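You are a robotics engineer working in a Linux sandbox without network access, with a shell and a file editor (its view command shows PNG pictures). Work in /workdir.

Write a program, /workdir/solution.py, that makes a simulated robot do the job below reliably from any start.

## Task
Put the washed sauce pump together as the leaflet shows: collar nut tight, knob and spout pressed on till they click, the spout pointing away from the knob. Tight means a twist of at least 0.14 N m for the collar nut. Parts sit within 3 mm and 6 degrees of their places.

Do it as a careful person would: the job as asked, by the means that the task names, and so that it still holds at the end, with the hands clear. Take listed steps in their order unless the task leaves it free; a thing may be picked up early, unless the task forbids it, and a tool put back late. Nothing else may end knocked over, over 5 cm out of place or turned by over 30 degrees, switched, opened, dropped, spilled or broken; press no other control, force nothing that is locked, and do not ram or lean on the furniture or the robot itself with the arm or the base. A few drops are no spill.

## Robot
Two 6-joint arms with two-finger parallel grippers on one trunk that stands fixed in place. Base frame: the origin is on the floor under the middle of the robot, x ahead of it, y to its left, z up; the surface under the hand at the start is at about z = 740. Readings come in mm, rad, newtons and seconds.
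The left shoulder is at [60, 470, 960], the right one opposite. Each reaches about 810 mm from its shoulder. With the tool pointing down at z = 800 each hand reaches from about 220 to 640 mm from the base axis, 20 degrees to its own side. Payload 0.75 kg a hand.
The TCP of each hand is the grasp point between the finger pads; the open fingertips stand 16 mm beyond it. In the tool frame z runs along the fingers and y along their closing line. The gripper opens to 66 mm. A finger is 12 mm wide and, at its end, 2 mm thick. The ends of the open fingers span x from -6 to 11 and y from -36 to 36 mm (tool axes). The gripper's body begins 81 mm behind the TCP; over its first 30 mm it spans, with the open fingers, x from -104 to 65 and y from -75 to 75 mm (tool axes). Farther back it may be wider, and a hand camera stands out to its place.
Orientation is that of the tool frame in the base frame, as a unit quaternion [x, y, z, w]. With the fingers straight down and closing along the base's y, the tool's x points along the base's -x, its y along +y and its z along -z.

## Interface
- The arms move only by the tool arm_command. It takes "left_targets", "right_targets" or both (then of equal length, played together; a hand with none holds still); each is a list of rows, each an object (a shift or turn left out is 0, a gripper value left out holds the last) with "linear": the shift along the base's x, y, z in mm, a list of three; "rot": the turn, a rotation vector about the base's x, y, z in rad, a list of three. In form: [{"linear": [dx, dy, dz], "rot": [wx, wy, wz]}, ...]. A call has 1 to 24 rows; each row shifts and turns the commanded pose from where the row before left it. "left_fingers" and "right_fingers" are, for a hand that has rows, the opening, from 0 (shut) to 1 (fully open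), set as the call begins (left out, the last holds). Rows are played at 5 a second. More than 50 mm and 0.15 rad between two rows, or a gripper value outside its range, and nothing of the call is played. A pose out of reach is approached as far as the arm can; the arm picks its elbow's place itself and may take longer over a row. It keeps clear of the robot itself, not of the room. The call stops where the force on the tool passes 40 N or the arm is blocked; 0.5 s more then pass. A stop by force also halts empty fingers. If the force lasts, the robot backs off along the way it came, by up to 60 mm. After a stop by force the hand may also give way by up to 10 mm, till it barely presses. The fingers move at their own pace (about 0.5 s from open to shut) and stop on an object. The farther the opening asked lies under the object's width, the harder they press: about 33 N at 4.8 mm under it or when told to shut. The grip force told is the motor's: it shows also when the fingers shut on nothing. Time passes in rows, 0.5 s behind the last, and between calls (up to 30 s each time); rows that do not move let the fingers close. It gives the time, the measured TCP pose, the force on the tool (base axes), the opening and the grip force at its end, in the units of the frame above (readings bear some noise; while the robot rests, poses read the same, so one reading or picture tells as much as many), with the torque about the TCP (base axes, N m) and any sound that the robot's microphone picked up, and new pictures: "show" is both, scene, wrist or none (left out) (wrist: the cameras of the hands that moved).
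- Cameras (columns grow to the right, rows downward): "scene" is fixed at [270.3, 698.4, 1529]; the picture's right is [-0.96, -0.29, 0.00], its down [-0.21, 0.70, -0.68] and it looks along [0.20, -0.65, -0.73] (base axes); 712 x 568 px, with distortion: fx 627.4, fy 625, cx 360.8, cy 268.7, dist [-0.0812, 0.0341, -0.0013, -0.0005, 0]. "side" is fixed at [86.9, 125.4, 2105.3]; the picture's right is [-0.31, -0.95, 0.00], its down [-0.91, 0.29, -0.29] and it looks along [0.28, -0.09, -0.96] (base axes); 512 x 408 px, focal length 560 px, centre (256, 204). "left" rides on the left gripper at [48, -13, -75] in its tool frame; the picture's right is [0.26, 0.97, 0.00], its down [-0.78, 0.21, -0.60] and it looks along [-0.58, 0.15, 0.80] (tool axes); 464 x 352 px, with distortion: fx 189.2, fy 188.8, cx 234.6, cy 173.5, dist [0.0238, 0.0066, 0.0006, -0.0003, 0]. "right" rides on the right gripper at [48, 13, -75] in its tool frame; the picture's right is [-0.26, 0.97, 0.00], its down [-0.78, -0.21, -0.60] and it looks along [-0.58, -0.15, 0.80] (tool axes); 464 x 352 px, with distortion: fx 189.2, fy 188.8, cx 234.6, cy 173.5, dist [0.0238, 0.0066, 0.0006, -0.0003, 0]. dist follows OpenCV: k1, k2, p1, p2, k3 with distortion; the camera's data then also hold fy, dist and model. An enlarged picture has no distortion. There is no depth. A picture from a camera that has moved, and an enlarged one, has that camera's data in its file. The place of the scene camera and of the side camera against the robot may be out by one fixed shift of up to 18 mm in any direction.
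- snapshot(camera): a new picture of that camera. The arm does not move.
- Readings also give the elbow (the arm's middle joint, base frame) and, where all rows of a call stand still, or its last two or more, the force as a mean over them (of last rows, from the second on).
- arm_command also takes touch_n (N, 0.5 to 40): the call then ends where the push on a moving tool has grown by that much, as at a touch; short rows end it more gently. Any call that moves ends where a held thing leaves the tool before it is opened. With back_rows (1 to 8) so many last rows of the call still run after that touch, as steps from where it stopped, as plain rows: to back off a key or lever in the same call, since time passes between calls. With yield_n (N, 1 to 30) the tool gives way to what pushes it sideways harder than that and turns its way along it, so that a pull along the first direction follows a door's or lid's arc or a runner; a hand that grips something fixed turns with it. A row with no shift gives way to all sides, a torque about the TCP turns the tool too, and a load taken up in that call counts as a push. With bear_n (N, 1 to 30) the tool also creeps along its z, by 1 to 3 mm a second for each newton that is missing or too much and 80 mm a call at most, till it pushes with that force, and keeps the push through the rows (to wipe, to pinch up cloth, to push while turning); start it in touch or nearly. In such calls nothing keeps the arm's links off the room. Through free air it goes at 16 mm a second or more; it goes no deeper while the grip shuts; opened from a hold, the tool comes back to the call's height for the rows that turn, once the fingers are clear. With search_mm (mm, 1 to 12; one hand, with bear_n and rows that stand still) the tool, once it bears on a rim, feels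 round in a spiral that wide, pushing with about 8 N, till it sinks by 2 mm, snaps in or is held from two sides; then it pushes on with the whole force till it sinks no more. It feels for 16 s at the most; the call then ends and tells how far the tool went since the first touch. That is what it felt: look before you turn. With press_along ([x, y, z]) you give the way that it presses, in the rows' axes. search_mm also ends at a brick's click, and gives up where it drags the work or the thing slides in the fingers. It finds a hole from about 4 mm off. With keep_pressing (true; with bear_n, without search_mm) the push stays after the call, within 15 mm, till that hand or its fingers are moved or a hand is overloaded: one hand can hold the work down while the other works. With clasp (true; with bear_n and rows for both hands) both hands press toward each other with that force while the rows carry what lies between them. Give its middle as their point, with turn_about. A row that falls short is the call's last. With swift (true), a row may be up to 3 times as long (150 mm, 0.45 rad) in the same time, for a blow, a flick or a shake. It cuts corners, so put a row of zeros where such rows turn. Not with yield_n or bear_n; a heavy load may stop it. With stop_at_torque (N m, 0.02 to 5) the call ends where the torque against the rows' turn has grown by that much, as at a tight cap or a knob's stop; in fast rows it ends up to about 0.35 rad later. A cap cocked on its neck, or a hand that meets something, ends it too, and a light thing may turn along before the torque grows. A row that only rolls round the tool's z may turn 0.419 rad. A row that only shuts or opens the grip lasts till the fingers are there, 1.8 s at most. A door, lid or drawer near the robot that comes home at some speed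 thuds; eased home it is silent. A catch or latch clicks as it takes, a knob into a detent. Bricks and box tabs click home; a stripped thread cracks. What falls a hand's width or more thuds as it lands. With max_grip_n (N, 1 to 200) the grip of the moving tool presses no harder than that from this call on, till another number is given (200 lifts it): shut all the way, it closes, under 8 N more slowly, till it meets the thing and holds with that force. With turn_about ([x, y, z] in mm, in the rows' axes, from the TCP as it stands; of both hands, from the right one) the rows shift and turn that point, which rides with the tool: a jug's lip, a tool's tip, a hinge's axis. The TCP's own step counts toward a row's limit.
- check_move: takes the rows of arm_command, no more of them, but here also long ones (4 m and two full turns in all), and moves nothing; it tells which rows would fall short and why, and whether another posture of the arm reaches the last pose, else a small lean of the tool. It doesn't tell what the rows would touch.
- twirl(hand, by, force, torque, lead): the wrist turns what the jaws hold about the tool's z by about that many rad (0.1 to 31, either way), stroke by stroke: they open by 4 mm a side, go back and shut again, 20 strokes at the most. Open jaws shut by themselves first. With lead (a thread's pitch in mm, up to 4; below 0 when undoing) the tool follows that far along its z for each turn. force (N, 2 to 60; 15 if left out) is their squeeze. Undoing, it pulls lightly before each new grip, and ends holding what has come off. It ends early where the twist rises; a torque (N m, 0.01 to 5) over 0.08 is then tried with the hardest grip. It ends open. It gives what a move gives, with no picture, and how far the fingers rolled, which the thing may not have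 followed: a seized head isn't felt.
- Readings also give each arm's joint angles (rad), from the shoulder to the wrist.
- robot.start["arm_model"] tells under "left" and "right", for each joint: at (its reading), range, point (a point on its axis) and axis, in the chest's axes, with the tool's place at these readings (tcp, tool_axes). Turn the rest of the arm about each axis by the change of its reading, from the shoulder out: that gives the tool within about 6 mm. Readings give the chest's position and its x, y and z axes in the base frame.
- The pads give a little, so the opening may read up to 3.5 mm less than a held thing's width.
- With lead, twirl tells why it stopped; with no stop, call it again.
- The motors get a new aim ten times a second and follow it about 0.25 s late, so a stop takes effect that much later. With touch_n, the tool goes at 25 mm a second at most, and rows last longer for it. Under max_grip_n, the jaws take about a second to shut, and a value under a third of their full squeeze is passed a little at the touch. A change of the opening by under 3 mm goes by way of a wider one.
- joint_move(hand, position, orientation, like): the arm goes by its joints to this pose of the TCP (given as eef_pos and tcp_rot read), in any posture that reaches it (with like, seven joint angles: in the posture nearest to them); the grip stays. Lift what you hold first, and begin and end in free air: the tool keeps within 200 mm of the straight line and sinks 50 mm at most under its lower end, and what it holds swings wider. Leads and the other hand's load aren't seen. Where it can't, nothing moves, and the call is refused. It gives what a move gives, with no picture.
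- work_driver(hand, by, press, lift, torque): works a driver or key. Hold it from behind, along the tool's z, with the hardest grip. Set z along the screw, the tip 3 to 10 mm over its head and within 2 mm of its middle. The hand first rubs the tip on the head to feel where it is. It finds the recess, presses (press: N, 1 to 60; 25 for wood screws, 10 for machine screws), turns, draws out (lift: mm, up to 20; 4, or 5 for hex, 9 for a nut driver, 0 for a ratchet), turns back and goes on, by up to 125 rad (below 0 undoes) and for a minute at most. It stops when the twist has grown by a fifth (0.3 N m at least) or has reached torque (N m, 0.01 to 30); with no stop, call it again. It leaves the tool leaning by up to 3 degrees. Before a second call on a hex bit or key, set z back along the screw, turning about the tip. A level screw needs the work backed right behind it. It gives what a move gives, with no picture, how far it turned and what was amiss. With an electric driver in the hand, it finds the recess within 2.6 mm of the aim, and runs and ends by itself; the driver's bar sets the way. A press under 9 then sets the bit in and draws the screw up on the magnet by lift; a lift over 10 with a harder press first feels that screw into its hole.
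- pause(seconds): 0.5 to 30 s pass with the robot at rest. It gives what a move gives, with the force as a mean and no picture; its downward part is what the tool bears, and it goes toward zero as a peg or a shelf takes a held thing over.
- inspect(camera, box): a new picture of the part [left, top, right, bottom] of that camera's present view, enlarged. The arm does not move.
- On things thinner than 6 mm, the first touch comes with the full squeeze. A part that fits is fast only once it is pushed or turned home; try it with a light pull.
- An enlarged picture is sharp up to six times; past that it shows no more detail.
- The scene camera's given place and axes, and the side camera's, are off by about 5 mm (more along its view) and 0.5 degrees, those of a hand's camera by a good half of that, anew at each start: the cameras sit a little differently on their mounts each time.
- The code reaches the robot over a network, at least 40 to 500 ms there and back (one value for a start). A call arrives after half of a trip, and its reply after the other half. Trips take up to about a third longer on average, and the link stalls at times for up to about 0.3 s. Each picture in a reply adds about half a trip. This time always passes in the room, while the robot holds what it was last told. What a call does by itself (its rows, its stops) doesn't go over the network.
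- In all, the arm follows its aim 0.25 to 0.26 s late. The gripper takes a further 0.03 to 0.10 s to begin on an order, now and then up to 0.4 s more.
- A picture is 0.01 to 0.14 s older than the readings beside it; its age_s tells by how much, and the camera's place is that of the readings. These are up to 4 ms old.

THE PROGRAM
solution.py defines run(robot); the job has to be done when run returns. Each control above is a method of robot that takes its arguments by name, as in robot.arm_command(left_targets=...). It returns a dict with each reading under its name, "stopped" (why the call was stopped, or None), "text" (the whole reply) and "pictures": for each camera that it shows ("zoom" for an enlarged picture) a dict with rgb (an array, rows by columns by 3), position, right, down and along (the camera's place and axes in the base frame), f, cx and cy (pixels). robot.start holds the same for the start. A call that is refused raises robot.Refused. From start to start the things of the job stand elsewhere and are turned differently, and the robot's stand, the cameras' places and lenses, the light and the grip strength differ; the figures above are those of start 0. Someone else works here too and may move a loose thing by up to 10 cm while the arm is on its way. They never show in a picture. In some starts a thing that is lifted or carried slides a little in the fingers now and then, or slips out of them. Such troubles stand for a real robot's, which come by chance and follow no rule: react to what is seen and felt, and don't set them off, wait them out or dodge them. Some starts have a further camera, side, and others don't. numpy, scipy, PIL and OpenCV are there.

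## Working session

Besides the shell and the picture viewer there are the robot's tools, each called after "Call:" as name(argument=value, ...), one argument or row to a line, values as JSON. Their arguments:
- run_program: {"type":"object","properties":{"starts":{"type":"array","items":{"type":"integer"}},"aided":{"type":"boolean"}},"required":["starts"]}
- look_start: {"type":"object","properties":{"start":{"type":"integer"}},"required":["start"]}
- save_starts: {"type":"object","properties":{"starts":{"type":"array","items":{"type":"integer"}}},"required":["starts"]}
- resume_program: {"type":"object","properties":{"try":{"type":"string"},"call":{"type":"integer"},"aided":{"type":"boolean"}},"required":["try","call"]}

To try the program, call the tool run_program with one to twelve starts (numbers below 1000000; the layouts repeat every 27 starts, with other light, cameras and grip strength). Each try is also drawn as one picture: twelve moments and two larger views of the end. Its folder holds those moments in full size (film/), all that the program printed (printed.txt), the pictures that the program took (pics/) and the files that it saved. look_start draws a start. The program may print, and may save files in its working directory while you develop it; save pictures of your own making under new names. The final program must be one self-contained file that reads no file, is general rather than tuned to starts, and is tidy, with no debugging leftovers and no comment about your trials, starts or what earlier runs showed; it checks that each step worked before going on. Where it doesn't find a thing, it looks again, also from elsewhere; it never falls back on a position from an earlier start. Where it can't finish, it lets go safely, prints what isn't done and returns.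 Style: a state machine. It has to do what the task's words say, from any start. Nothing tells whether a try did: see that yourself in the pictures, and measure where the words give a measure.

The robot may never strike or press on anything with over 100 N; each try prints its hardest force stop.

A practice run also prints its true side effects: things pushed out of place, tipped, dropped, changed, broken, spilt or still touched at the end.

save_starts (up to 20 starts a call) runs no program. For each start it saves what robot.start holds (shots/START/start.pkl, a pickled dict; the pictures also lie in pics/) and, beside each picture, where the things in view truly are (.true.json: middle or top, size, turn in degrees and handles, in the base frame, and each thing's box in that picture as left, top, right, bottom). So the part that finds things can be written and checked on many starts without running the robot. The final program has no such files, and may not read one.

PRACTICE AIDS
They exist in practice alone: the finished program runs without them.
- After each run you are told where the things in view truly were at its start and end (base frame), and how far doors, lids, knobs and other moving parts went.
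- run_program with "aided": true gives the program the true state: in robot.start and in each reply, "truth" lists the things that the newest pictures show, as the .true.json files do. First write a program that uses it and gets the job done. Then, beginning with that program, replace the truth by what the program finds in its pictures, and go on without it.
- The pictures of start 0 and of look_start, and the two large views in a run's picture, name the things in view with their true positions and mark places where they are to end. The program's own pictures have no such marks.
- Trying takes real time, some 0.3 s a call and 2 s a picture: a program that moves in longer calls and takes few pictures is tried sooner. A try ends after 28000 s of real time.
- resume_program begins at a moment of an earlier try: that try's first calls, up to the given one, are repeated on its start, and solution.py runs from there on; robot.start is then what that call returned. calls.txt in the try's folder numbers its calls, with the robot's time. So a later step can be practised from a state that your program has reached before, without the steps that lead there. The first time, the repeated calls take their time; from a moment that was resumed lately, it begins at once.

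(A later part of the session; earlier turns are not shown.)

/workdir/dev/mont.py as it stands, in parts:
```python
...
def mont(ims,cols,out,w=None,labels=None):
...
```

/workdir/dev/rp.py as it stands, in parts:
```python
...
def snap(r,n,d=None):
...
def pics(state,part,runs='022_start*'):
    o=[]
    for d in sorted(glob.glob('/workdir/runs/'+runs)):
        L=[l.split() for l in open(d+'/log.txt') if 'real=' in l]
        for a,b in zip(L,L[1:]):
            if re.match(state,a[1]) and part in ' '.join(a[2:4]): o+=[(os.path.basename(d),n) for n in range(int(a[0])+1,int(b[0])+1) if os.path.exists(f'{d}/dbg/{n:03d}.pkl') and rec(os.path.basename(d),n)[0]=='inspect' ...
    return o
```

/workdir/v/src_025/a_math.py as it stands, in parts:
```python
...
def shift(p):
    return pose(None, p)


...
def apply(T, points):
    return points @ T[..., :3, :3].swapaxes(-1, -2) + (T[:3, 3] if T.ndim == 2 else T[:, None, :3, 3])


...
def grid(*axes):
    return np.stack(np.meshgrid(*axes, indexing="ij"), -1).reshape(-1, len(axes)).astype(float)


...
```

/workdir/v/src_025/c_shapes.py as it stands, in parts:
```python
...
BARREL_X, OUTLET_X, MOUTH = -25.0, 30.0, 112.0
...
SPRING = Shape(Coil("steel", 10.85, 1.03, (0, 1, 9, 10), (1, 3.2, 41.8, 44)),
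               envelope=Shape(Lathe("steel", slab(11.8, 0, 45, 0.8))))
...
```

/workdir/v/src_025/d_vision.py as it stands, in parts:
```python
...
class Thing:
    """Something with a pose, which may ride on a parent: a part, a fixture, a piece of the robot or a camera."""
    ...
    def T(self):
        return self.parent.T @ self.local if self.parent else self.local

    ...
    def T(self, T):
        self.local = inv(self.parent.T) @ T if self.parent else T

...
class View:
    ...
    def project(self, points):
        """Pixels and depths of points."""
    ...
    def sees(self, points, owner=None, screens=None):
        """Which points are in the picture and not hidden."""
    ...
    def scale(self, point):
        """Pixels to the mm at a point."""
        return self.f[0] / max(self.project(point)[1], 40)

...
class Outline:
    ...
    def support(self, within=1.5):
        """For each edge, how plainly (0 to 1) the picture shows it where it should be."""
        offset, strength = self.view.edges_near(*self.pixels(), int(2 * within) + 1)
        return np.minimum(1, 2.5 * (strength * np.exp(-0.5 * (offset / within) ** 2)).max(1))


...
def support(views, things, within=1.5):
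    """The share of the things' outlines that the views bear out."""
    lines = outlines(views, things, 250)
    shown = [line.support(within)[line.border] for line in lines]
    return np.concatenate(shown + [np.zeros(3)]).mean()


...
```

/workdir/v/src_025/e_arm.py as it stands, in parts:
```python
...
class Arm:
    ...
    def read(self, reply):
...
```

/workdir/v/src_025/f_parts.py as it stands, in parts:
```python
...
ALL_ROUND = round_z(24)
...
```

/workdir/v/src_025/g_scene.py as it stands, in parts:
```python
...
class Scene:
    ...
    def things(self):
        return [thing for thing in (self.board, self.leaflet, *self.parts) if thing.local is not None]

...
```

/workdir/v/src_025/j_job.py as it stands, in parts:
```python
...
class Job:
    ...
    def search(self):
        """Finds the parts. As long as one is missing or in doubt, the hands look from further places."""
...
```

View /workdir/v/a.png

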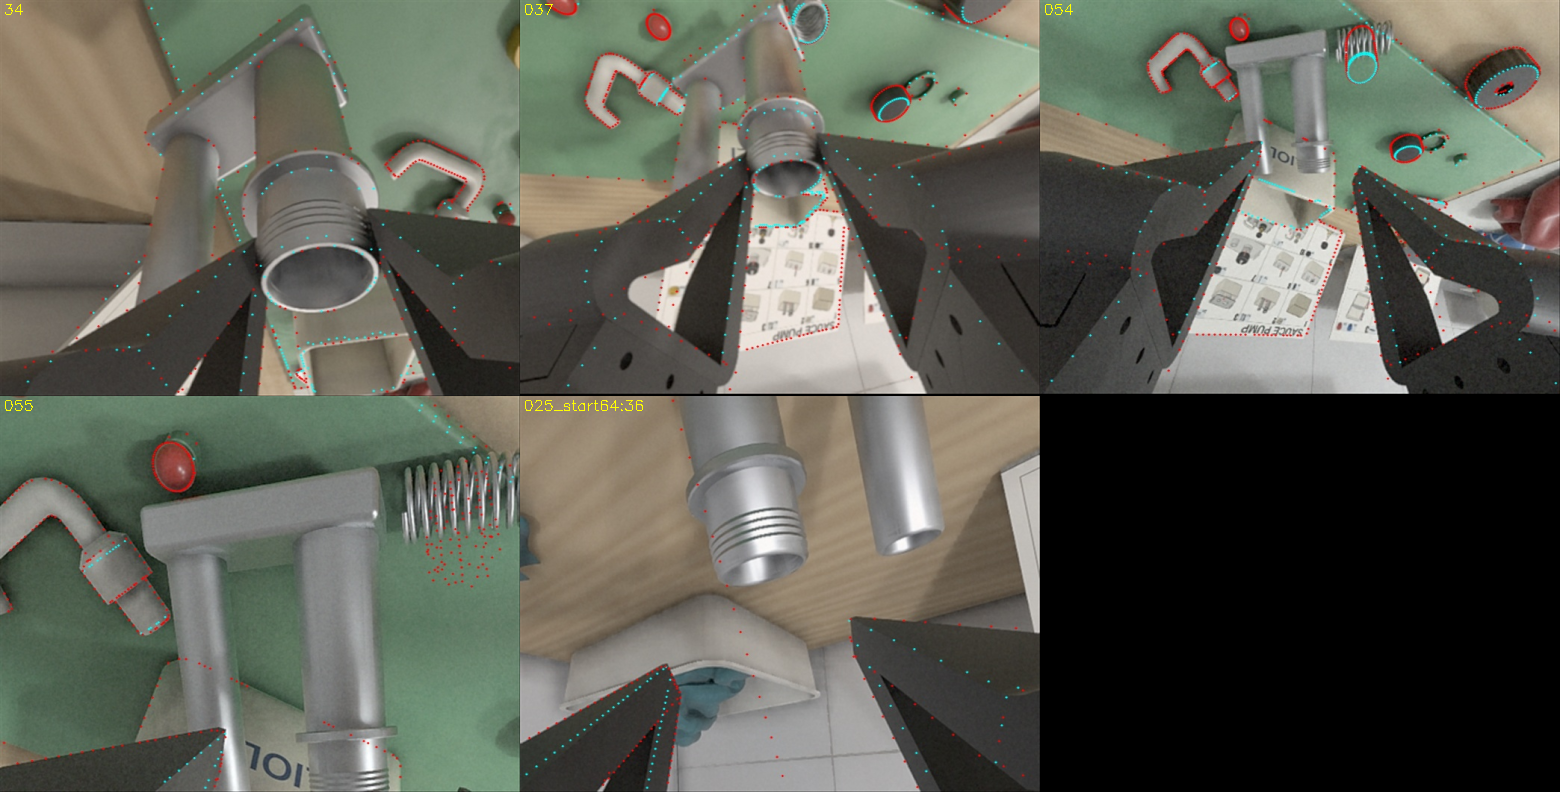

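```bash
cd /workdir; python3 - <<'E'
import glob,collections,re
R=collections.defaultdict(list)
for d in sorted(glob.glob('runs/02[235]_start*')):
    st=prev=None;cur=None
    for l in open(d+'/log.txt'):
        w=l.split()
        if 'real=' in l:
            prev,st=st,w[1];cur=None
            if st.startswith('CHECK'): cur=[];R[w[2]+st[5:]+(' after '+prev if prev in('SEARCH','RECOVER') else '')].append(cur)
        elif cur is not None and len(w)>2 and w[1]=='track' and w[2] not in('jar','eye'): cur.append(re.search(r'0\.(\d\d)',l)[1])
        elif cur is not None and len(w)>2 and w[1]=='inside': cur.append(w[2][2:]+':'+w[3][2:])
for k,v in R.items(): print(k,' '.join('/'.join(c) for c in v))
E
dev/lg 025_start68 195 208 'settle' | cut -c1-150
```

```text
pump 85 73/74/73 73/73/72 77 74/73/57 72/72/72 64/64/62 77 67/74/66 76 77 68/67/67 75/75/74 73/72/69 82 69/76/69 72/71/45 74/74/74 78 79 79 77
lid 90 77 84 86 85 89 81 84 82 86 91 79 83 80 86 81 88 84 85
ball 19:89 34:82 38:56 40:70 40:83 39:77 41:75 38:79 37:73 38:83 38:88 36:70 41:71 38:57 26:75 37:76 37:89 38:74 37:70 37:70 39:79 36:64 28:76 37:75 38:81 35:74 37:73 35:74 37:72 47:76 41:79 36:77 46:84 37:89 32:77 39:68 38:69 36:71 34:85 59:75 39:80 00:66 39:70
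spring 32:86 43:59 39:65 41:67 37:52 28:74 38:68 34:79 37:76 00:81 43:63 43:60 38:62 48:78 42:67 37:83 41:81 42:70 46:62 45:84
plunger 80 73/73/74 81 77 76 82 78 78 78 83 83 79 67/67/67 74/74/73 73/75/73 82 78 79 68/68/66 80
collar 87 85 84 93 85 87 88 89 91 87 85 92 85 87 86 88 87 90
collar_NUT 90 82 83 90 78 86 80 82 74/73/72 82 77 75 90 83 83 88 88 87
ring 91 92 93 91 95 89 94 93 95 85 95 89 96 89 96 88 94 89 96 89 95 87 92 90 94 84 93 86 95 90 95 90 95 93 96 90
knob 96 91 91 94 92 88 85 91 91 94 90 88 95 90 90 94 94 90
spout 79 79 82 77 71/71/70 80 80 75/74/74 82 77 65/65/65 51/54/41 77 78 79/80 77/77 72/73/76/73
lid after SEARCH 46/46/30 49/45/31 55/54/41
collar after RECOVER 
collar after SEARCH 
ball after SEARCH 00:73 00:75 00:77 00:72 00:61 00:69 00:64
ball after RECOVER 29:79
196 SEARCH lid t=389
196 find lid 0.87 [392. 105. 769.]
196 review 2 86/1.9 82/1.9 81/1.9 79/1.9 80/1.9 68/2.0 80/1.4 86/2.0 90/2.0 90/2.0
196 MAKE_ROOM lid t=389
196 PLAN lid t=389
196 pick 0.41 right 4
196 true [385 99 768] t0 y-44 mine [392. 105. 769.]
196 APPROACH lid t=389
199 orient 0.86 [1. -0.2 0.5][0.2 -0.4 -0.] at [433. 41. 845.] pitch 23
200 loose lid 0.80 62 [0.2 -0. -0.6][-0.1 0.7 0.]
200 loose lid 0.59 36 [0.2 0.1 -0.2][-0. 0. 0.1]
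200 pick 0.62 right 4
200 TAKE lid right t=412
202 track lid 0.93 [-0. -0.3 -0.7][0.1 -0.1 0.]
204 grip 2.90 32.70 [0.9 -0.2 0.] F [-9. -12.8 3.8]
206 track lid 0.86 [0.5 0.4 -0.4][-0.3 -0.4 0.]
206 CARRY lid right t=421
207 ! stopped in row 9 (right hand): the held thing left the tool; the commanded pose is now the measured one
207 TROUBLE the right arm was stopped in row 9 (right hand): the held thing left the tool; the commanded pose is now the measured one
207 true [459 93 814] t47 y-80 mine [457. 58. 985.]
207 RECOVER lid right t=424
208 grip 17.00 0.00 [-3.5 4.5 0.6] F [-4.7 -6.6 -1.6]
```

```bash
cd /workdir; cat > /tmp/t13.py <<'E'
exec(open('/workdir/dev/ov.py').read())
ims=[];lab=[]
for part in 'ball','spring':
    seen=set();o=[]
    for r,n in pics('CHECK',part,'02[235]_start*'):
        if r in seen: continue
        seen.add(r);v=snap(r,n);b=v.things['pump body'];m=apply(b.T,np.array([BARREL_X,0,MOUTH]))
        sp=Thing(SPRING,b.T@shift((BARREL_X,0,MOUTH-86)));v.screens=[t for t in v.screens if t.name!='spring']
        o.append('%d'%(100*support([v],[sp],3)))
        if len(seen)<8:
            c=v.project(m)[0];h=v.scale(m)*18;k=110/h
            ims.append(cv2.warpAffine((255*(v.rgb[:,:,::-1]/255)**.5).astype('uint8'),np.c_[np.eye(2)*k,(h-c)*k],(220,220),flags=cv2.INTER_CUBIC));lab.append(r[-2:]+' %.1f'%v.scale(m))
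    print(part,*o)
mont(ims,7,'/workdir/v/a.png',220,lab)
E
python3 /tmp/t13.py
```

```text
ball 76 74 88 73 77 60 74 77 84 75 57 16 86 79 77 15 81 53 50 79 76 59
spring 96 94 93 95 95 95 95 94 95 0 96 96 95 95 96 95 94 95 96 96
```

View /workdir/v/a.png

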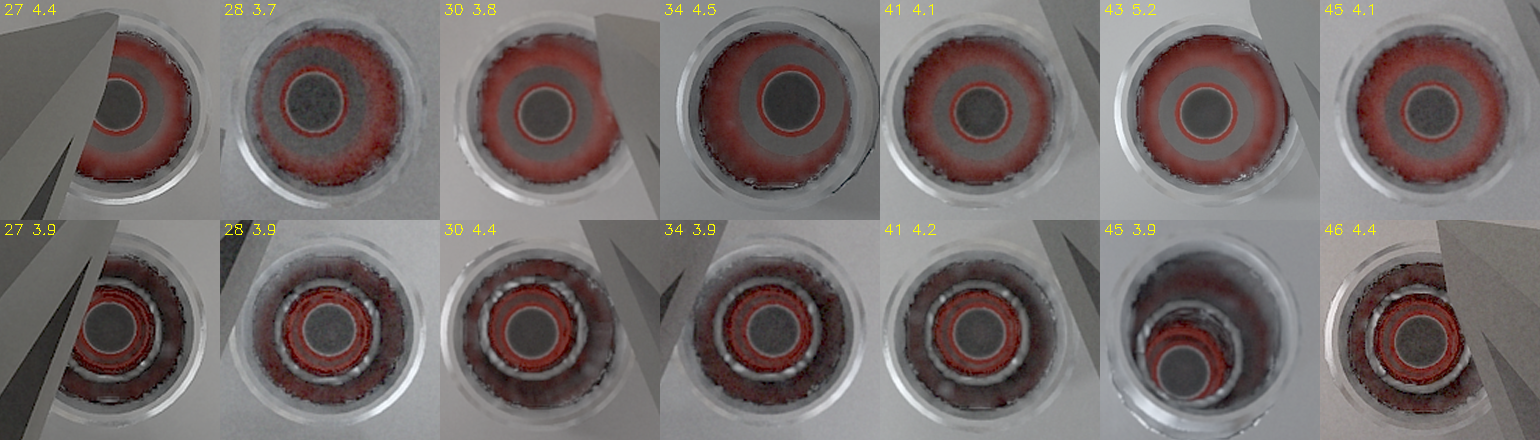

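```bash
cd /workdir; cat > /tmp/t13.py <<'E'
exec(open('/workdir/dev/ov.py').read())
for part in 'ball','spring':
    seen=set();o=[]
    for r,n in pics('CHECK',part,'02[235]_start*'):
        if r in seen: continue
        seen.add(r);v=snap(r,n);b=v.things['pump body'];m=apply(b.T,np.array([BARREL_X,0,MOUTH]))
        sp=Thing(SPRING,b.T@shift((BARREL_X,0,MOUTH-86)));v.screens=[t for t in v.screens if t.name!='spring']
        vis=v.sees(m+grid(*[np.arange(-8,8.1,2)]*2,[1]),None,[f for f in v.screens if f.name=='finger']).mean()
        g=cv2.blur(v.rgb[...,1],(3,3))
        def ring(r):
            P=apply(sp.T,r*ALL_ROUND[:,:3,0]+44*Z);c,w=np.rint(v.project(P[v.sees(P,None,[f for f in v.screens if f.name=='finger'])])[0]).astype(int).T;return g[w,c]+3.
        try: q='%.1f'%(np.median(np.max([ring(x)[:8] for x in (9.8,10.8,11.8)],0))/np.median(ring(13.3)))
        except Exception: q='-'
        o.append('%d,%d(%.1f)%s'%(100*support([v],[sp],3),100*support([v],[sp],1.2),vis,q)+(r+str(n))*int(vis<.3))
    print(part,*o)
E
python3 /tmp/t13.py 2>&1 | grep -v Warn | grep ^[bs]
```

```text
ball 76,26(0.5)2.1 74,33(1.0)1.4 88,25(0.9)1.7 73,24(1.0)2.7 77,23(1.0)1.6 60,13(1.0)2.6 74,13(1.0)2.2 77,15(0.6)1.3 84,23(0.9)1.8 75,12(0.9)2.3 57,11(1.0)2.8 16,9(1.0)0.9 86,31(1.0)1.9 79,11(1.0)2.2 77,16(0.9)1.9 15,2(1.0)1.6 81,24(1.0)1.9 53,15(0.9)2.1 50,15(1.0)2.4 79,21(1.0)1.5 76,26(1.0)2.0 59,24(1.0)2.2
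spring 96,83(0.7)4.2 94,73(1.0)3.3 93,74(1.0)1.5 95,73(1.0)3.8 95,71(1.0)1.2 95,63(1.0)2.2 95,78(0.7)3.1 94,68(0.7)5.9 95,77(0.8)2.7 0,0(1.0)1.4 96,73(1.0)3.0 96,75(1.0)3.4 95,68(1.0)3.1 95,65(1.0)3.4 96,71(1.0)3.2 95,78(0.9)2.8 94,75(1.0)2.8 95,74(1.0)3.0 96,71(1.0)3.3 96,77(1.0)2.7
```

```bash
cd /workdir && wc -l src/*.py && ls dev runs 2>/dev/null | head -80 && cat dev/cfg.json
```

```text
   121 src/a_math.py
   240 src/b_solids.py
    75 src/c_shapes.py
   447 src/d_vision.py
   220 src/e_arm.py
    95 src/f_parts.py
   223 src/g_scene.py
   280 src/h_plan.py
   291 src/i_hand.py
   326 src/j_job.py
  2318 total
dev:
__pycache__
base.py
build.py
cfg.json
dims.py
ed.py
h.py
lay.py
lg
lib.py
mont.py
off.py
ov.py
rp.py
show.py
stats.py
sv.py
t_coil.py
t_d.py
t_find.py
t_helix.py
t_id.py
t_id2.py
t_k.py
t_lid.py
t_plan.py
t_survey.py
tb
tr.py
x_nut.py
x_side.py
x_turn.py

runs:
002_start0
003_start0
005_start2
006_start2
006_start32
007_start2
008_start0
008_start10
008_start12
008_start14
008_start15
008_start4
008_start5
008_start9
009_start0
010_start0
011_start0
012_start0
013_start0
014_start0
015_start0
016_start2
016_start5
016_start9
017_start5
017_start9
018_start14
018_start2
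018_start5
018_start9
019_start14
019_start2
019_start5
019_start9
020_start1
020_start11
020_start13
020_start14
020_start16
020_start18
020_start2
020_start3
020_start6
020_start7
020_start8
{"troubles":8,"noside":0.4,"drops":0.2}
```

```bash
cd /workdir && cat src/g_scene.py
```

```text
# ---------------------------------------------------------------- finding things

FLAT = (50, 50, 0.3), (0.3, 0.3, 30)


def board_in(view):
    """The board's pose as one fixed view has it, or None."""
    r, g, b = cv2.blur(view.rgb, (5, 5)).transpose(2, 0, 1).astype(np.float32) + 3
    green = np.float32((g > 1.2 * r) & (g > 1.13 * b))
    board, best = Thing(BOARD), 0.35
    cells = grid(np.arange(-400, 400, 4), np.arange(-700, 700, 4), [0]).reshape(200, 350, 3)
    for T in shift((500, 0, BOARD_TOP)) @ about(2, np.arange(-30, 31, 2) * DEG):
        seen = cv2.remap(green, view.project(apply(T, cells))[0].astype(np.float32), None, cv2.INTER_LINEAR)
        share = cv2.blur(cv2.blur(seen, (155, 71), borderType=cv2.BORDER_CONSTANT), (5, 5))
        if share.max() > best:
            best, board.T = share.max(), T @ shift(cells.reshape(-1, 3)[share.argmax()])
    if board.T is None:
        return None
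    poses = hunt([view], [board], board, scatter(1500, (12, 12, 18), (0, 0, 2)), 3)
    return board.T if best_fit([view], [board], board, poses, spread(15, (0.7, 0.7, 3))) > 0.3 else None


class Scene:
    """What stands on the table, and how to find it. Its frame is the board's mean place in the fixed views."""

    def __init__(self, views):
        told = {view.eye: T for view in views if (T := board_in(view)) is not None}
        if not told:
            raise Trouble("the draining board is not in sight")
        middle = np.mean(list(told.values()), 0)
        self.board = Thing(BOARD, shift(np.r_[middle[:2, 3], BOARD_TOP]) @ about(2, heading(middle[:, 0])))
        for eye, T in told.items():
            eye.T = self.board.T @ inv(T) @ eye.T
        self.leaflet, self.parts = Part("leaflet", LEAFLET, [0 * X]), make_parts()
        self.jar, self.lid, self.body, self.nut, self.knob, self.spout, self.plunger, self.spring = self.parts[:8]
        self.rings, self.balls = self.parts[8:10], self.parts[10:]

    @property
    def things(self):
        return [thing for thing in (self.board, self.leaflet, *self.parts) if thing.local is not None]

    @property
    def pump(self):
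        return [thing for thing in self.things if thing.rides(self.jar)]

    def rattle(self):
        """How freely each part in the pump can move on what it rides on, from the bottom up."""
        parts = sorted(self.pump[1:], key=lambda part: sum(part.rides(other) for other in self.parts))
        return {part: spread((1, 1, 0.1 if part.seated else 1), (2, 2, 1) if part is self.plunger else (0.1, 0.1, 1))
                for part in parts}

    def spots(self):
        """Points all over the table, the board and the jar where a part may lie."""
        spots = apply(self.board.T, grid(np.arange(-225, 280, 3), np.arange(-450, 451, 3), [TABLE - BOARD_TOP]))
        for thing, height in (self.board, 0), (self.jar, JAR_RIM + 3 if self.lid.seated else JAR_FLOOR):
            if thing.local is not None:
                spots[(abs(apply(inv(thing.T), spots)) < thing.shape.high)[:, :2].all(1), 2] = thing.T[2, 3] + height
        return spots

    def gaps(self, points, but=None):
        """How far points are from the table, the robot's trunk and the things."""
        gap = np.minimum(points[..., 2] - TABLE, np.maximum(*(points - TRUNK.high).T[::2]).T)
        for thing in self.things:
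            if thing is not but:
                near = norm(points - thing.middle) < thing.shape.radius + 70
                near &= points[..., 2] < apply(thing.T, thing.shape.touch)[:, 2].max() + 70
                gap[near] = np.minimum(gap[near], thing.distance(points[near]))
        return gap

    def unknown(self, points):
        """How deep (0 to 1) points are in the low space beside the board, where other things may lie."""
        return ramp(abs(apply(inv(self.board.T), points)[..., 1]), 340, 420) * ramp(points[..., 2], 880, 800)

    def drop(self, part, way, most):
        """Slides a part along a way till it rests on something, if that is within so many mm."""
        points = apply(part.T, part.shape.touch)
        under = [t for t in self.things if t is not part and t.middle[2] < part.middle[2] + 12
                 and t.distance(part.middle) < part.shape.radius + most and t in (self.board, self.lid)]
        above, below = -most, most
        while below - above > 0.4:
            t = (above + below) / 2
            moved = points + t * way
            free = min([moved[:, 2].min() - TABLE] + [thing.distance(moved).min() for thing in under]) > -0.3
            above, below = (t, below) if free else (above, t)
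        if -most < above and below < most:
            part.T = shift(above * way) @ part.T
        return -most < above and below < most

    def fit_loose(self, views, part, T, mm=4):
        """Fits a part that lies near this pose, level or leaning on something, and gives the evidence for it."""
        part.T, results = T, []
        views = [view for view in views if view.frames(part.middle)]
        if not views:
            return 0
        scale = max(view.scale(part.middle) for view in views)
        main = max(views, key=lambda view: view.sees(apply(T, part.shape.touch[::10])).sum())
        sight = unit(part.middle - main.eye.T[:3, 3])
        for lean in 7, 0.5:
            if lean < 1:
                up = min((part.T[:3, :3] @ stand[2, :3] for stand in part.stands), key=lambda up: angle(up, Z))
                part.T = turn(swing(up, Z), part.middle) @ part.T
            self.drop(part, sight, 22)
            steps = steps_at(part.T, shift(part.middle), scatter(400, (mm, mm, 0), (lean, lean, 6)))
            part.T, mm = hunt(views, [part], part, steps, max(3, round(scale)), 1)[0], 2
            for depth, reaches in (3, (6, 4)), (0.7, (3, 3)):
                known = spread_at(part.T, shift(part.middle), (3, 3, depth), (lean, lean, 8))
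                fit(views, [part], {part: known}, [round(r * max(1, scale / 2)) for r in reaches], 200)
                free, rests = part.T, self.drop(part, sight, 8)
            aloft = abs(free - part.T)[2, 3] if rests else 0 if part.parent else 8
            part.T = free
            results.append((evidence(views, part)[0] - 0.005 * lean - 0.03 * max(aloft - 2, 0), part.T))
        score, part.T = max(results, key=lambda r: r[0])
        return score - 0.5 * any(t.distance(apply(part.T, part.shape.touch)).min() < -3 or norm(t.middle - part.middle) < 9
                                 for t in self.things[1:] if t is not part)

    def guesses(self, view, part, spots):
        """Likely poses of a part on these spots, level or leaning off an edge of the board."""
        coarse, which = np.unique((spots[:, :2] // 12) @ (1, 1000), return_index=True, return_inverse=True)[1:]
        in_sight = view.sees(spots[coarse] + 25 * Z) | view.sees(spots[coarse] + 0.8 * part.shape.high * Z)
        spots = spots[in_sight[which] & view.frames(spots)]
        ways = [(part.rests, spots)]
        for out in (X, -X, Y, -Y) * (part.shape is not BALL):
            at = apply(inv(self.board.T), spots)
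            beyond = at @ out - abs(out) @ BOARD.high
            band = spots[(abs(beyond - 8) < 0.6 * part.shape.radius) & (abs(at) < BOARD.high + 30).all(1)]
            lean = turn(self.board.T[:3, :3] @ np.cross(Z, out) * min(17, 800 / part.shape.radius) * DEG)
            ways.append((lean @ part.rests, np.c_[band[:, :2], np.full(len(band), TABLE + 8)]))
        return distinct([f for rests, at in ways if len(at) for f in likely_poses(view, part.shape, rests, at)], 7)

    def fit_closely(self, view, part):
        """Fits a part in a close view, which also tells the ways round that look alike from afar."""
        results = [(self.fit_loose([view], part, part.T, 6), explained([view], part) + 2, part.T)]
        for flip in part.alike:
            results.append((self.fit_loose([view], part, results[0][2] @ flip, 5), explained([view], part), part.T))
        score, _, part.T = max(results, key=lambda r: r[1] + 20 * r[0])
        return score

    def screen(self, views):
        for view in views:
            view.screens = [t for t in view.screens if not isinstance(t, Part) and t is not self.board] + self.things

    def find(self, views, part, near=None, least=0.42):
        """Looks for a part where it was, then anywhere or near a point. Gives the evidence; with none, it has no pose."""

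        def weigh(T, bonus=0.0):
            score = self.fit_loose(views, part, T) - 0.3 * ramp(evidence(views, part)[1], 0.8, 0.1) * (not bonus)
            doubt = 0.2 * sum(norm(part.middle - point) < 20 for point in part.not_at)
            results.append((score + bonus - doubt, score - doubt, part.T))
            return max(result[0] for result in results)

        results = [(least, 0, None)]
        self.screen(views)
        if part.local is None or part.parent or weigh(part.T, 0.15) < 0.8:
            part.parent = part.local = None
            spots = self.spots()
            spots = spots if near is None else spots[norm((spots - near)[:, :2]) < 130]
            self.screen(views)
            for rank, poses in enumerate(itertools.zip_longest(*[self.guesses(view, part, spots) for view in views])):
                if max(weigh(T) for T in poses if T is not None) > 0.85 - 0.06 * rank:
                    break
        _, score, part.local = max(results, key=lambda result: result[0])
        self.screen(views)
        return score

    def find_pump(self, views):
        """Looks for the jar, with all that is in it, round where it was. Gives whether it was found."""
        jar, was = self.jar, self.jar.T
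        poses = [was] + hunt(views, self.pump, jar, scatter(16000, (125, 125, 0), (0, 0, 45)), 7, 8)
        if best_fit(views, self.pump, jar, poses, spread((20, 20, 2), (1, 1, 15)), (14, 9, 6, 4, 3)) < 0.45:
            jar.T = was
        return jar.T is not was

    def review(self, views):
        """Makes sure where the parts are that aren't fitted yet. Gives the evidence for each, and from how many views."""
        self.screen(views)
        if self.jar.local is None:
            self.find(views, self.jar)
        else:
            self.find_pump(views)
        scores = {part: 0 for part in self.parts[1:] if not part.seated}
        for part in 2 * list(scores):
            was = part.parent, part.local
            if part.parent and not self.find(views, part, self.jar.middle, 0.6):
                (part.parent, part.local), scores[part] = was, 1
            elif scores[part] < 0.6 and (part.local is None or evidence(views, part)[1] > 0.5):
                scores[part] = self.find(views, part)
        return {part: (score, evidence(views, part)[1] if score else 0) for part, score in scores.items()}

    def sits(self, views, part, seat):
        """Whether a part is down on its seat. If not, it has the pose where it was seen, or none."""
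        part.local, results = seat, []
        home = part.T
        for handicap, height, mm, degrees, tries in ((0, 0, (1, 1, 0.5), (0.5, 0.5, 2), 300), (0.08, 0, (1, 1, 2.5), 3, 800),
                                                     (0.13, 15, (4, 4, 9), 6, 5000)):
            part.T = shift(height * Z) @ home
            results.append((track(views, [part], part, shift(part.middle), mm, degrees, tries) - handicap, part.local))
            if results[-1][0] > 0.75:
                break
        share, part.local = max(results, key=lambda r: r[0])
        if share < 0.35:
            part.parent = part.local = None
            return False
        rise = apply(part.local - seat, part.shape.touch)[:, 2]
        if abs(rise.mean()) > 3 or abs(rise).max() > 5:
            return False
        part.local = shift(np.r_[part.local[:2, 3], seat[2, 3]]) @ about(2, heading(part.local[:, 0]))
        return True

    def lies_inside(self, view, part, mouth):
        """Whether a view down a tube shows a ball in it, or shows that the spring has left its mouth free."""
        if part.shape is BALL:
            inside = view.colour_at("red", mouth + grid(*[np.arange(-8, 8.1, 0.5)] * 2, [0])).mean() > 0.05
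        else:
            inside = support([view], [self.body]) > 0.4
        if not inside:
            part.parent = part.local = None
        return inside

    def find_leaflet(self, views):
        self.leaflet.T = self.board.T @ shift((270, 0, TABLE - BOARD_TOP))
        poses = hunt(views, [self.leaflet], self.leaflet, scatter(12000, (130, 200, 0), (0, 0, 30)), 10, 8)
        if best_fit(views, [self.leaflet], self.leaflet, poses, spread(*FLAT), (20, 12, 7, 4)) < 0.4:
            self.leaflet.local = None
```

```bash
cd /workdir && cat src/j_job.py
```

```text
# ---------------------------------------------------------------- the job, as a state machine

Step = collections.namedtuple("Step", "part place seat")
MOST_TROUBLES, MOST_STATES, MOST_TUGS = 9, 120, 5
# Where on the board the hands look, from how high, and what evidence from how many views spares them that.
OUTLOOKS = (-20, 150, 320, 0.6, 1.2), (130, 60, 240, 0.5, 0), (-130, 270, 260, 0.45, 0), (110, 280, 260, 0, 0)


def leaflet_steps(s):
    """The leaflet's steps: each part, where it is let go, and where it then sits on that place's base."""
    barrel, outlet, tip = np.array([BARREL_X, 0, MOUTH]), np.array([OUTLET_X, 0, MOUTH]), 94 * Z

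    def step(part, base, at, heights, seat, first=(), play=6.5):
        stages = [*first, *[(base, at, height) for height in heights]]
        return Step(part, Place(base, stages, play=play, pressed=part in (s.knob, s.spout)), shift(at + seat * Z))

    return [step(s.body, s.jar, JAR_FLOOR * Z, (22, -1), 0, [(s.jar, JAR_RIM * Z, 8)]),
            step(s.lid, s.body, (JAR_RIM - JAR_FLOOR - LID_SKIRT) * Z, (31, -2), 0, play=14),
            step(s.balls[0], s.body, barrel, (13, 11), -88),
            step(s.balls[1], s.body, outlet, (13, 11), -34),
            step(s.spring, s.body, barrel, (6, -18), -86, play=9),
            step(s.plunger, s.body, barrel, (6, -33), -41, play=15),
            step(s.nut, s.body, barrel, (6, -14), -12, [(s.plunger, tip, 4), (s.plunger, tip, -17)]),
            *[step(ring, s.plunger, tip, (6, -24), seat, play=12) for ring, seat in zip(s.rings, (-47, -35))],
            step(s.knob, s.plunger, tip, (6, -12), -12, play=9),
            step(s.spout, s.body, outlet, (6, -18), -18, play=9)]


class Job:
    """Each state does its work and gives the next state. Whatever goes wrong leads to recover."""

    def __init__(self, robot):
        pictures = robot.start["pictures"]
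        self.cameras = [Camera(robot, name, Thing(None, told_pose(pictures[name])))
                        for name in ("scene", "side") if name in pictures]
        self.arms = [Worker(robot, name, self.cameras[0].eye.T[:3, 3]) for name in ("left", "right")]
        self.arms[0].mate, self.arms[1].mate = self.arms[::-1]
        self.scene = self.views = self.steps = self.route = self.pick = self.arm = self.place = self.twin = self.stroke = None
        self.troubles, self.states, self.fumbles, self.tugs, self.turned, self.twists = [], 0, 0, [], 0, []
        self.state, self.askew = self.survey, 0

    @property
    def part(self):
        return self.steps[0].part

    @property
    def spent(self):
        return len(self.troubles) >= MOST_TROUBLES or self.states >= MOST_STATES

    def advance(self):
        self.states += 1
        try:
            self.state = self.state()
        except Exception as trouble:
            self.troubles.append(trouble)
            self.state = self.recover if len(self.troubles) < MOST_TROUBLES + 3 else self.finish

    def use(self, arm):
        """Parks all arms but this one."""
        for other in self.arms:
            if other is not arm:
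                other.park()
        self.arm = arm

    def survey(self):
        """Looks the table over with the fixed cameras."""
        self.use(None)
        table = grid((250, 760), (-480, 480), (TABLE, TABLE + 60))
        self.views = [camera.mosaic(table, 0.8, []) for camera in self.cameras]
        if not self.scene:
            self.scene = self.arms[0].scene = self.arms[1].scene = Scene(self.views)
            self.scene.find_leaflet(self.views)
            self.steps = leaflet_steps(self.scene)
        return self.search

    def search(self):
        """Finds the parts. As long as one is missing or in doubt, the hands look from further places."""
        scene, views, self.views = self.scene, self.views, None
        found = scene.review(views)
        for x, y, height, enough, often in OUTLOOKS:
            wanted = [found[self.part]] if self.troubles else found.values()
            if scene.jar.local is not None and all(score > enough and shown > often for score, shown in wanted):
                break
            for arm in self.arms:
                self.use(arm)
                views.append(arm.overview(apply(scene.board.T, np.array([x, -arm.side * y, 0])), height))
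            found = scene.review(views)
        if self.part.local is None and self.place is self.steps[0].place:
            return self.check
        for part in scene.jar, self.part:
            if part.local is None:
                raise Trouble(f"the {part.name} is nowhere to be seen")
        return self.make_room

    def make_room(self):
        """Sees whether the jar stands in the way of a part."""
        scene = self.scene
        if not scene.body.rides(scene.jar) and scene.jar.T[1, 0] > 0:
            scene.jar.T = scene.jar.T @ about(2, np.pi)
        if len(self.tugs) < MOST_TUGS and (tug := best_tug(scene, self.arms, self.steps)):
            self.tugs.append(tug)
            return self.tug
        return self.plan

    def tug(self):
        """Slides the jar along the board."""
        handle, pick, way = self.tugs[-1]
        arm, jar = pick.arm, self.scene.jar
        self.use(arm)
        arm.go_to_pump(backed(handle.T @ pick.grasp, FAR), pick.width + 16)
        arm.take_hold(handle, pick)
        jar.T = shift(way) @ jar.T
        arm.drag(way)
        arm.grip(pick.width + 16)
        arm.back_off()
        return self.survey

    def plan(self):
        """Chooses the hand and the grasp for the next part."""
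        scene = self.scene
        if self.spent:
            return self.finish
        if self.part.local is None:
            return self.survey
        if self.stroke:
            return self.screw
        self.route = Route(scene, self.arms, self.part, self.steps[0].place, self.perches())
        self.pick = self.route.first()
        if self.pick.cost > HOPELESS:
            self.part.lose()
            raise Trouble(f"neither hand can get at the {self.part.name}")
        return self.approach

    def perches(self):
        """Places on the outlet where a part can wait to be taken anew."""
        body, outlet, top = self.scene.body, np.array([OUTLET_X, 0, MOUTH]), self.part.shape.high[2]
        if self.part.shape is SPOUT:
            stages = [(body, outlet, 6), (body, outlet, -12)]
            return [Place(body, stages, yaw, sinks=5) for yaw in about(2, np.r_[-120:121:30, -15, 15] * DEG)]
        if self.part.shape in (KNOB, NUT):
            return [Place(body, [(body, outlet, top + 7), (body, outlet, top)], about(0, np.pi))]
        return []

    def approach(self):
        """Takes the hand near the part and has a close look at it."""
        scene, part, pick = self.scene, self.part, self.pick
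        self.use(pick.arm)
        H, was = part.T @ pick.twin @ pick.grasp, part.middle
        if part.parent:
            self.arm.go_to_pump(backed(H, FAR), pick.width + 16)
            return self.take
        view = self.arm.travel(backed(H, FAR), pick.width + 16)
        if scene.fit_closely(self.arm.look_at(part, border=18), part) < 0.4:
            part.lose()
            if not scene.find([view], part, was, 0.55):
                raise Trouble(f"the {part.name} is not where it was")
            return self.plan
        self.pick = pick = self.route.first(self.arm)
        change = step_to(self.arm.hand.T, backed(part.T @ pick.twin @ pick.grasp, FAR))
        if pick.cost > HOPELESS or self.spent:
            return self.plan
        return self.take if pick.arm is self.arm and norm(change[:3]) < 30 and norm(change[3:]) < 0.4 else self.approach

    def take(self):
        self.place, self.fumbles = None, 0
        self.arm.grab(self.part, self.pick)
        self.part.not_at.clear()
        return self.carry

    def carry(self):
        """Takes the part over the place where it is to go next."""
        arm, scene = self.arm, self.scene
        self.place, self.twin = self.route.next_place(arm, aside=self.fumbles > 1 or self.spent)
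        above = shift(20 * Z) @ self.place.pose(0) @ self.twin @ inv(self.part.local)
        if norm((above - arm.hand.T)[:2, 3]) > 40:
            self.use(arm)
        arm.see_held(arm.travel(above), 0.6)
        if self.place.base is not scene.board:
            arm.mate.watch(self.place.point(0))
            arm.gauge(*self.place.stages[0][:2], 4)
        miss = step_to(self.part.T, self.place.pose(0) @ self.twin)
        return self.carry if (norm(miss[:2]) > 20 or norm(miss[3:]) > 0.2) and not self.spent else self.put

    def put(self):
        """Lines the part up, lowers it, presses it home where it has to click, and lets go."""
        arm, place, on_board = self.arm, self.place, self.place.base is self.scene.board
        for stage in range(len(place.stages) - 1):
            if on_board:
                arm.settle(place.pose(stage) @ self.twin @ inv(self.part.local), 8 * Z, 3, 2)
            else:
                arm.line_up(place, stage, self.twin)
        arm.lower(place, self.twin)
        if place.pressed:
            arm.press()
        arm.let_go(None if on_board else place.base)
        self.part.T = shift(-place.sinks * Z) @ place.pose(-1)
        arm.back_off()
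        return self.check if place is self.steps[0].place else self.plan

    def both_views(self, part):
        """Close views of a part of the pump from both hands."""
        for arm in self.arms:
            if norm(arm.hand.T[:3, 3] - part.middle) > 190:
                arm.watch(part.middle)
        return [arm.view_of_pump(part, border=30) for arm in self.arms]

    def check(self):
        """Sees whether the part sits in its place."""
        arm, (part, place, seat) = self.arm, self.steps[0]
        part.parent, part.local = place.base, seat
        if part.shape in (BALL, SPRING):
            sits = self.scene.lies_inside(arm.look_into(place.point(0)), part, place.point(0))
        else:
            sits = self.scene.sits(views := self.both_views(part), part, seat)
        if place.pressed and (sits := arm.clicked):
            part.parent, part.local = place.base, seat
        if not sits:
            raise Trouble(f"the {part.name} doesn't sit in its place")
        if part.shape is SPOUT:
            track(views, [part], part, part.T, 0.5, (0.5, 0.5, 10), 1500)
            self.askew = abs(heading(part.local[:, 0])) / DEG
        return self.screw if part.shape is NUT else self.next_step

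    def screw(self):
        """Takes the hand that can best turn the nut to it."""
        scene, nut = self.scene, self.part
        arm, *self.stroke = best_stroke(scene, self.arms, nut, scene.body.T @ shift((BARREL_X, 0, NUT_HOME)))
        self.use(arm)
        arm.go_to_pump(backed(self.nut_axis() @ self.stroke[0], FAR), 62)
        arm.glide(backed(self.nut_axis() @ self.stroke[0], NEAR))
        return self.turn_nut

    def nut_axis(self):
        return pose(self.scene.body.T[:3, :3], self.scene.nut.T[:3, 3])

    def turn_nut(self):
        """One stroke: grips the nut, turns it as far as the hand goes or till it is tight, and opens."""
        arm, nut, (grasp, stroke) = self.arm, self.part, self.stroke
        if not arm.see_pump(arm.look_at(nut, border=30), 0.8):
            raise Trouble("the pump is not where it was")
        axis, turned, tight = self.nut_axis(), 0, False
        arm.settle(axis @ grasp, -8 * (axis @ grasp)[:3, 2], 1.5, 3)
        arm.grip(0, 20)
        if abs(arm.width - 44) > 4:
            raise Trouble(f"the fingers shut to {arm.width:.0f} mm on the collar nut")
        arm.exerts[2] = -3
        while turned < stroke - 1e-3 and not tight:
            left = min(2.7 * 2 * np.pi - self.turned, (nut.local[2, 3] - NUT_HOME - 1.5) / THREAD * 2 * np.pi)
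            step = min(np.clip(left, 8 * DEG, 60 * DEG), stroke - turned)
            arm.swing(axis, grasp, -turned, -turned - step, free=False)
            turned, self.turned = turned + step, self.turned + step
            nut.local = shift(-step / (2 * np.pi) * THREAD * Z) @ nut.local
            self.twists.append(arm.torque[2])
            tight = left < 60 * DEG and self.is_tight(axis)
        arm.exerts[2] = 0
        arm.glide(arm.hand.T, free=False)
        arm.grip(62)
        if not tight and self.turned < 6 * 2 * np.pi:
            arm.swing(axis, grasp, -turned, 0)
            return self.turn_nut
        arm.back_off()
        return self.check_nut

    def is_tight(self, axis):
        """Whether the twist has risen well past what is asked, or far enough to take the jar along."""
        rise = np.array(self.twists[-2:]) - np.quantile(self.twists, 0.4)
        if rise[-1] > 0.1:
            self.arm.see_pump(self.arm.orient(), 2)
        dragged = -step_to(axis, self.nut_axis())[5] / DEG
        return rise.min() > 0.24 or (rise[-1] > 0.17 and dragged > 4) or dragged > 10

    def check_nut(self):
        arm, nut = self.arm, self.part
        arm.see_pump(arm.orient(), 2)
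        views = self.both_views(nut)
        if self.turned >= 6 * 2 * np.pi or not self.scene.sits(views, nut, shift((BARREL_X, 0, NUT_HOME))):
            self.stroke, self.turned, self.twists = None, 0, []
            raise Trouble("the collar nut doesn't go home")
        return self.next_step

    def next_step(self):
        self.steps.pop(0).part.seated = True
        self.troubles, self.states, self.stroke = [], 0, None
        for arm in self.arms:
            arm.clicked = False
        return self.make_room if self.steps else self.finish

    def recover(self):
        """Gets the hand clear, with the part if it still has it, and goes on from what is then seen."""
        arm = self.arm
        if arm and not arm.parked:
            self.fumbles, arm.exerts = self.fumbles + 1, np.zeros(6)
            if arm.holds and self.fumbles < 4:
                below = (self.place.pose(0) @ self.twin - self.part.T)[2, 3] if self.place else -15
                arm.glide(shift(np.clip(below + 15, 0, 110) * Z) @ arm.hand.T, free=False)
                return self.carry
            part, goal = arm.held, self.steps[0].place
            if part or arm.reply[arm.name + "_grasp_force"] > 3:
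                arm.let_go()
            if part:
                part.local, over_goal = None, self.place is goal and norm((part.T - goal.pose(-1))[:2, 3]) < 15
            arm.back_off()
            if part and over_goal:
                return self.check
        return self.finish if self.spent else self.survey

    def finish(self):
        """Takes the hands clear and tells how far the job got."""
        for arm in self.arms:
                if arm.held:
                    arm.let_go()
                arm.park()
        if self.askew > 6:
            print(f"Not done: the spout has latched, but points {self.askew:.0f} degrees to one side.")
        elif self.steps == []:
            print("The pump is put together.")
        else:
            left = ", ".join(step.part.name for step in self.steps) if self.steps else "all parts"
            print(f"Not fitted: {left}.", *(f"Last trouble: {trouble}." for trouble in self.troubles[-1:]))


def run(robot):
    job = Job(robot)
    while job.state:
        job.advance()
```

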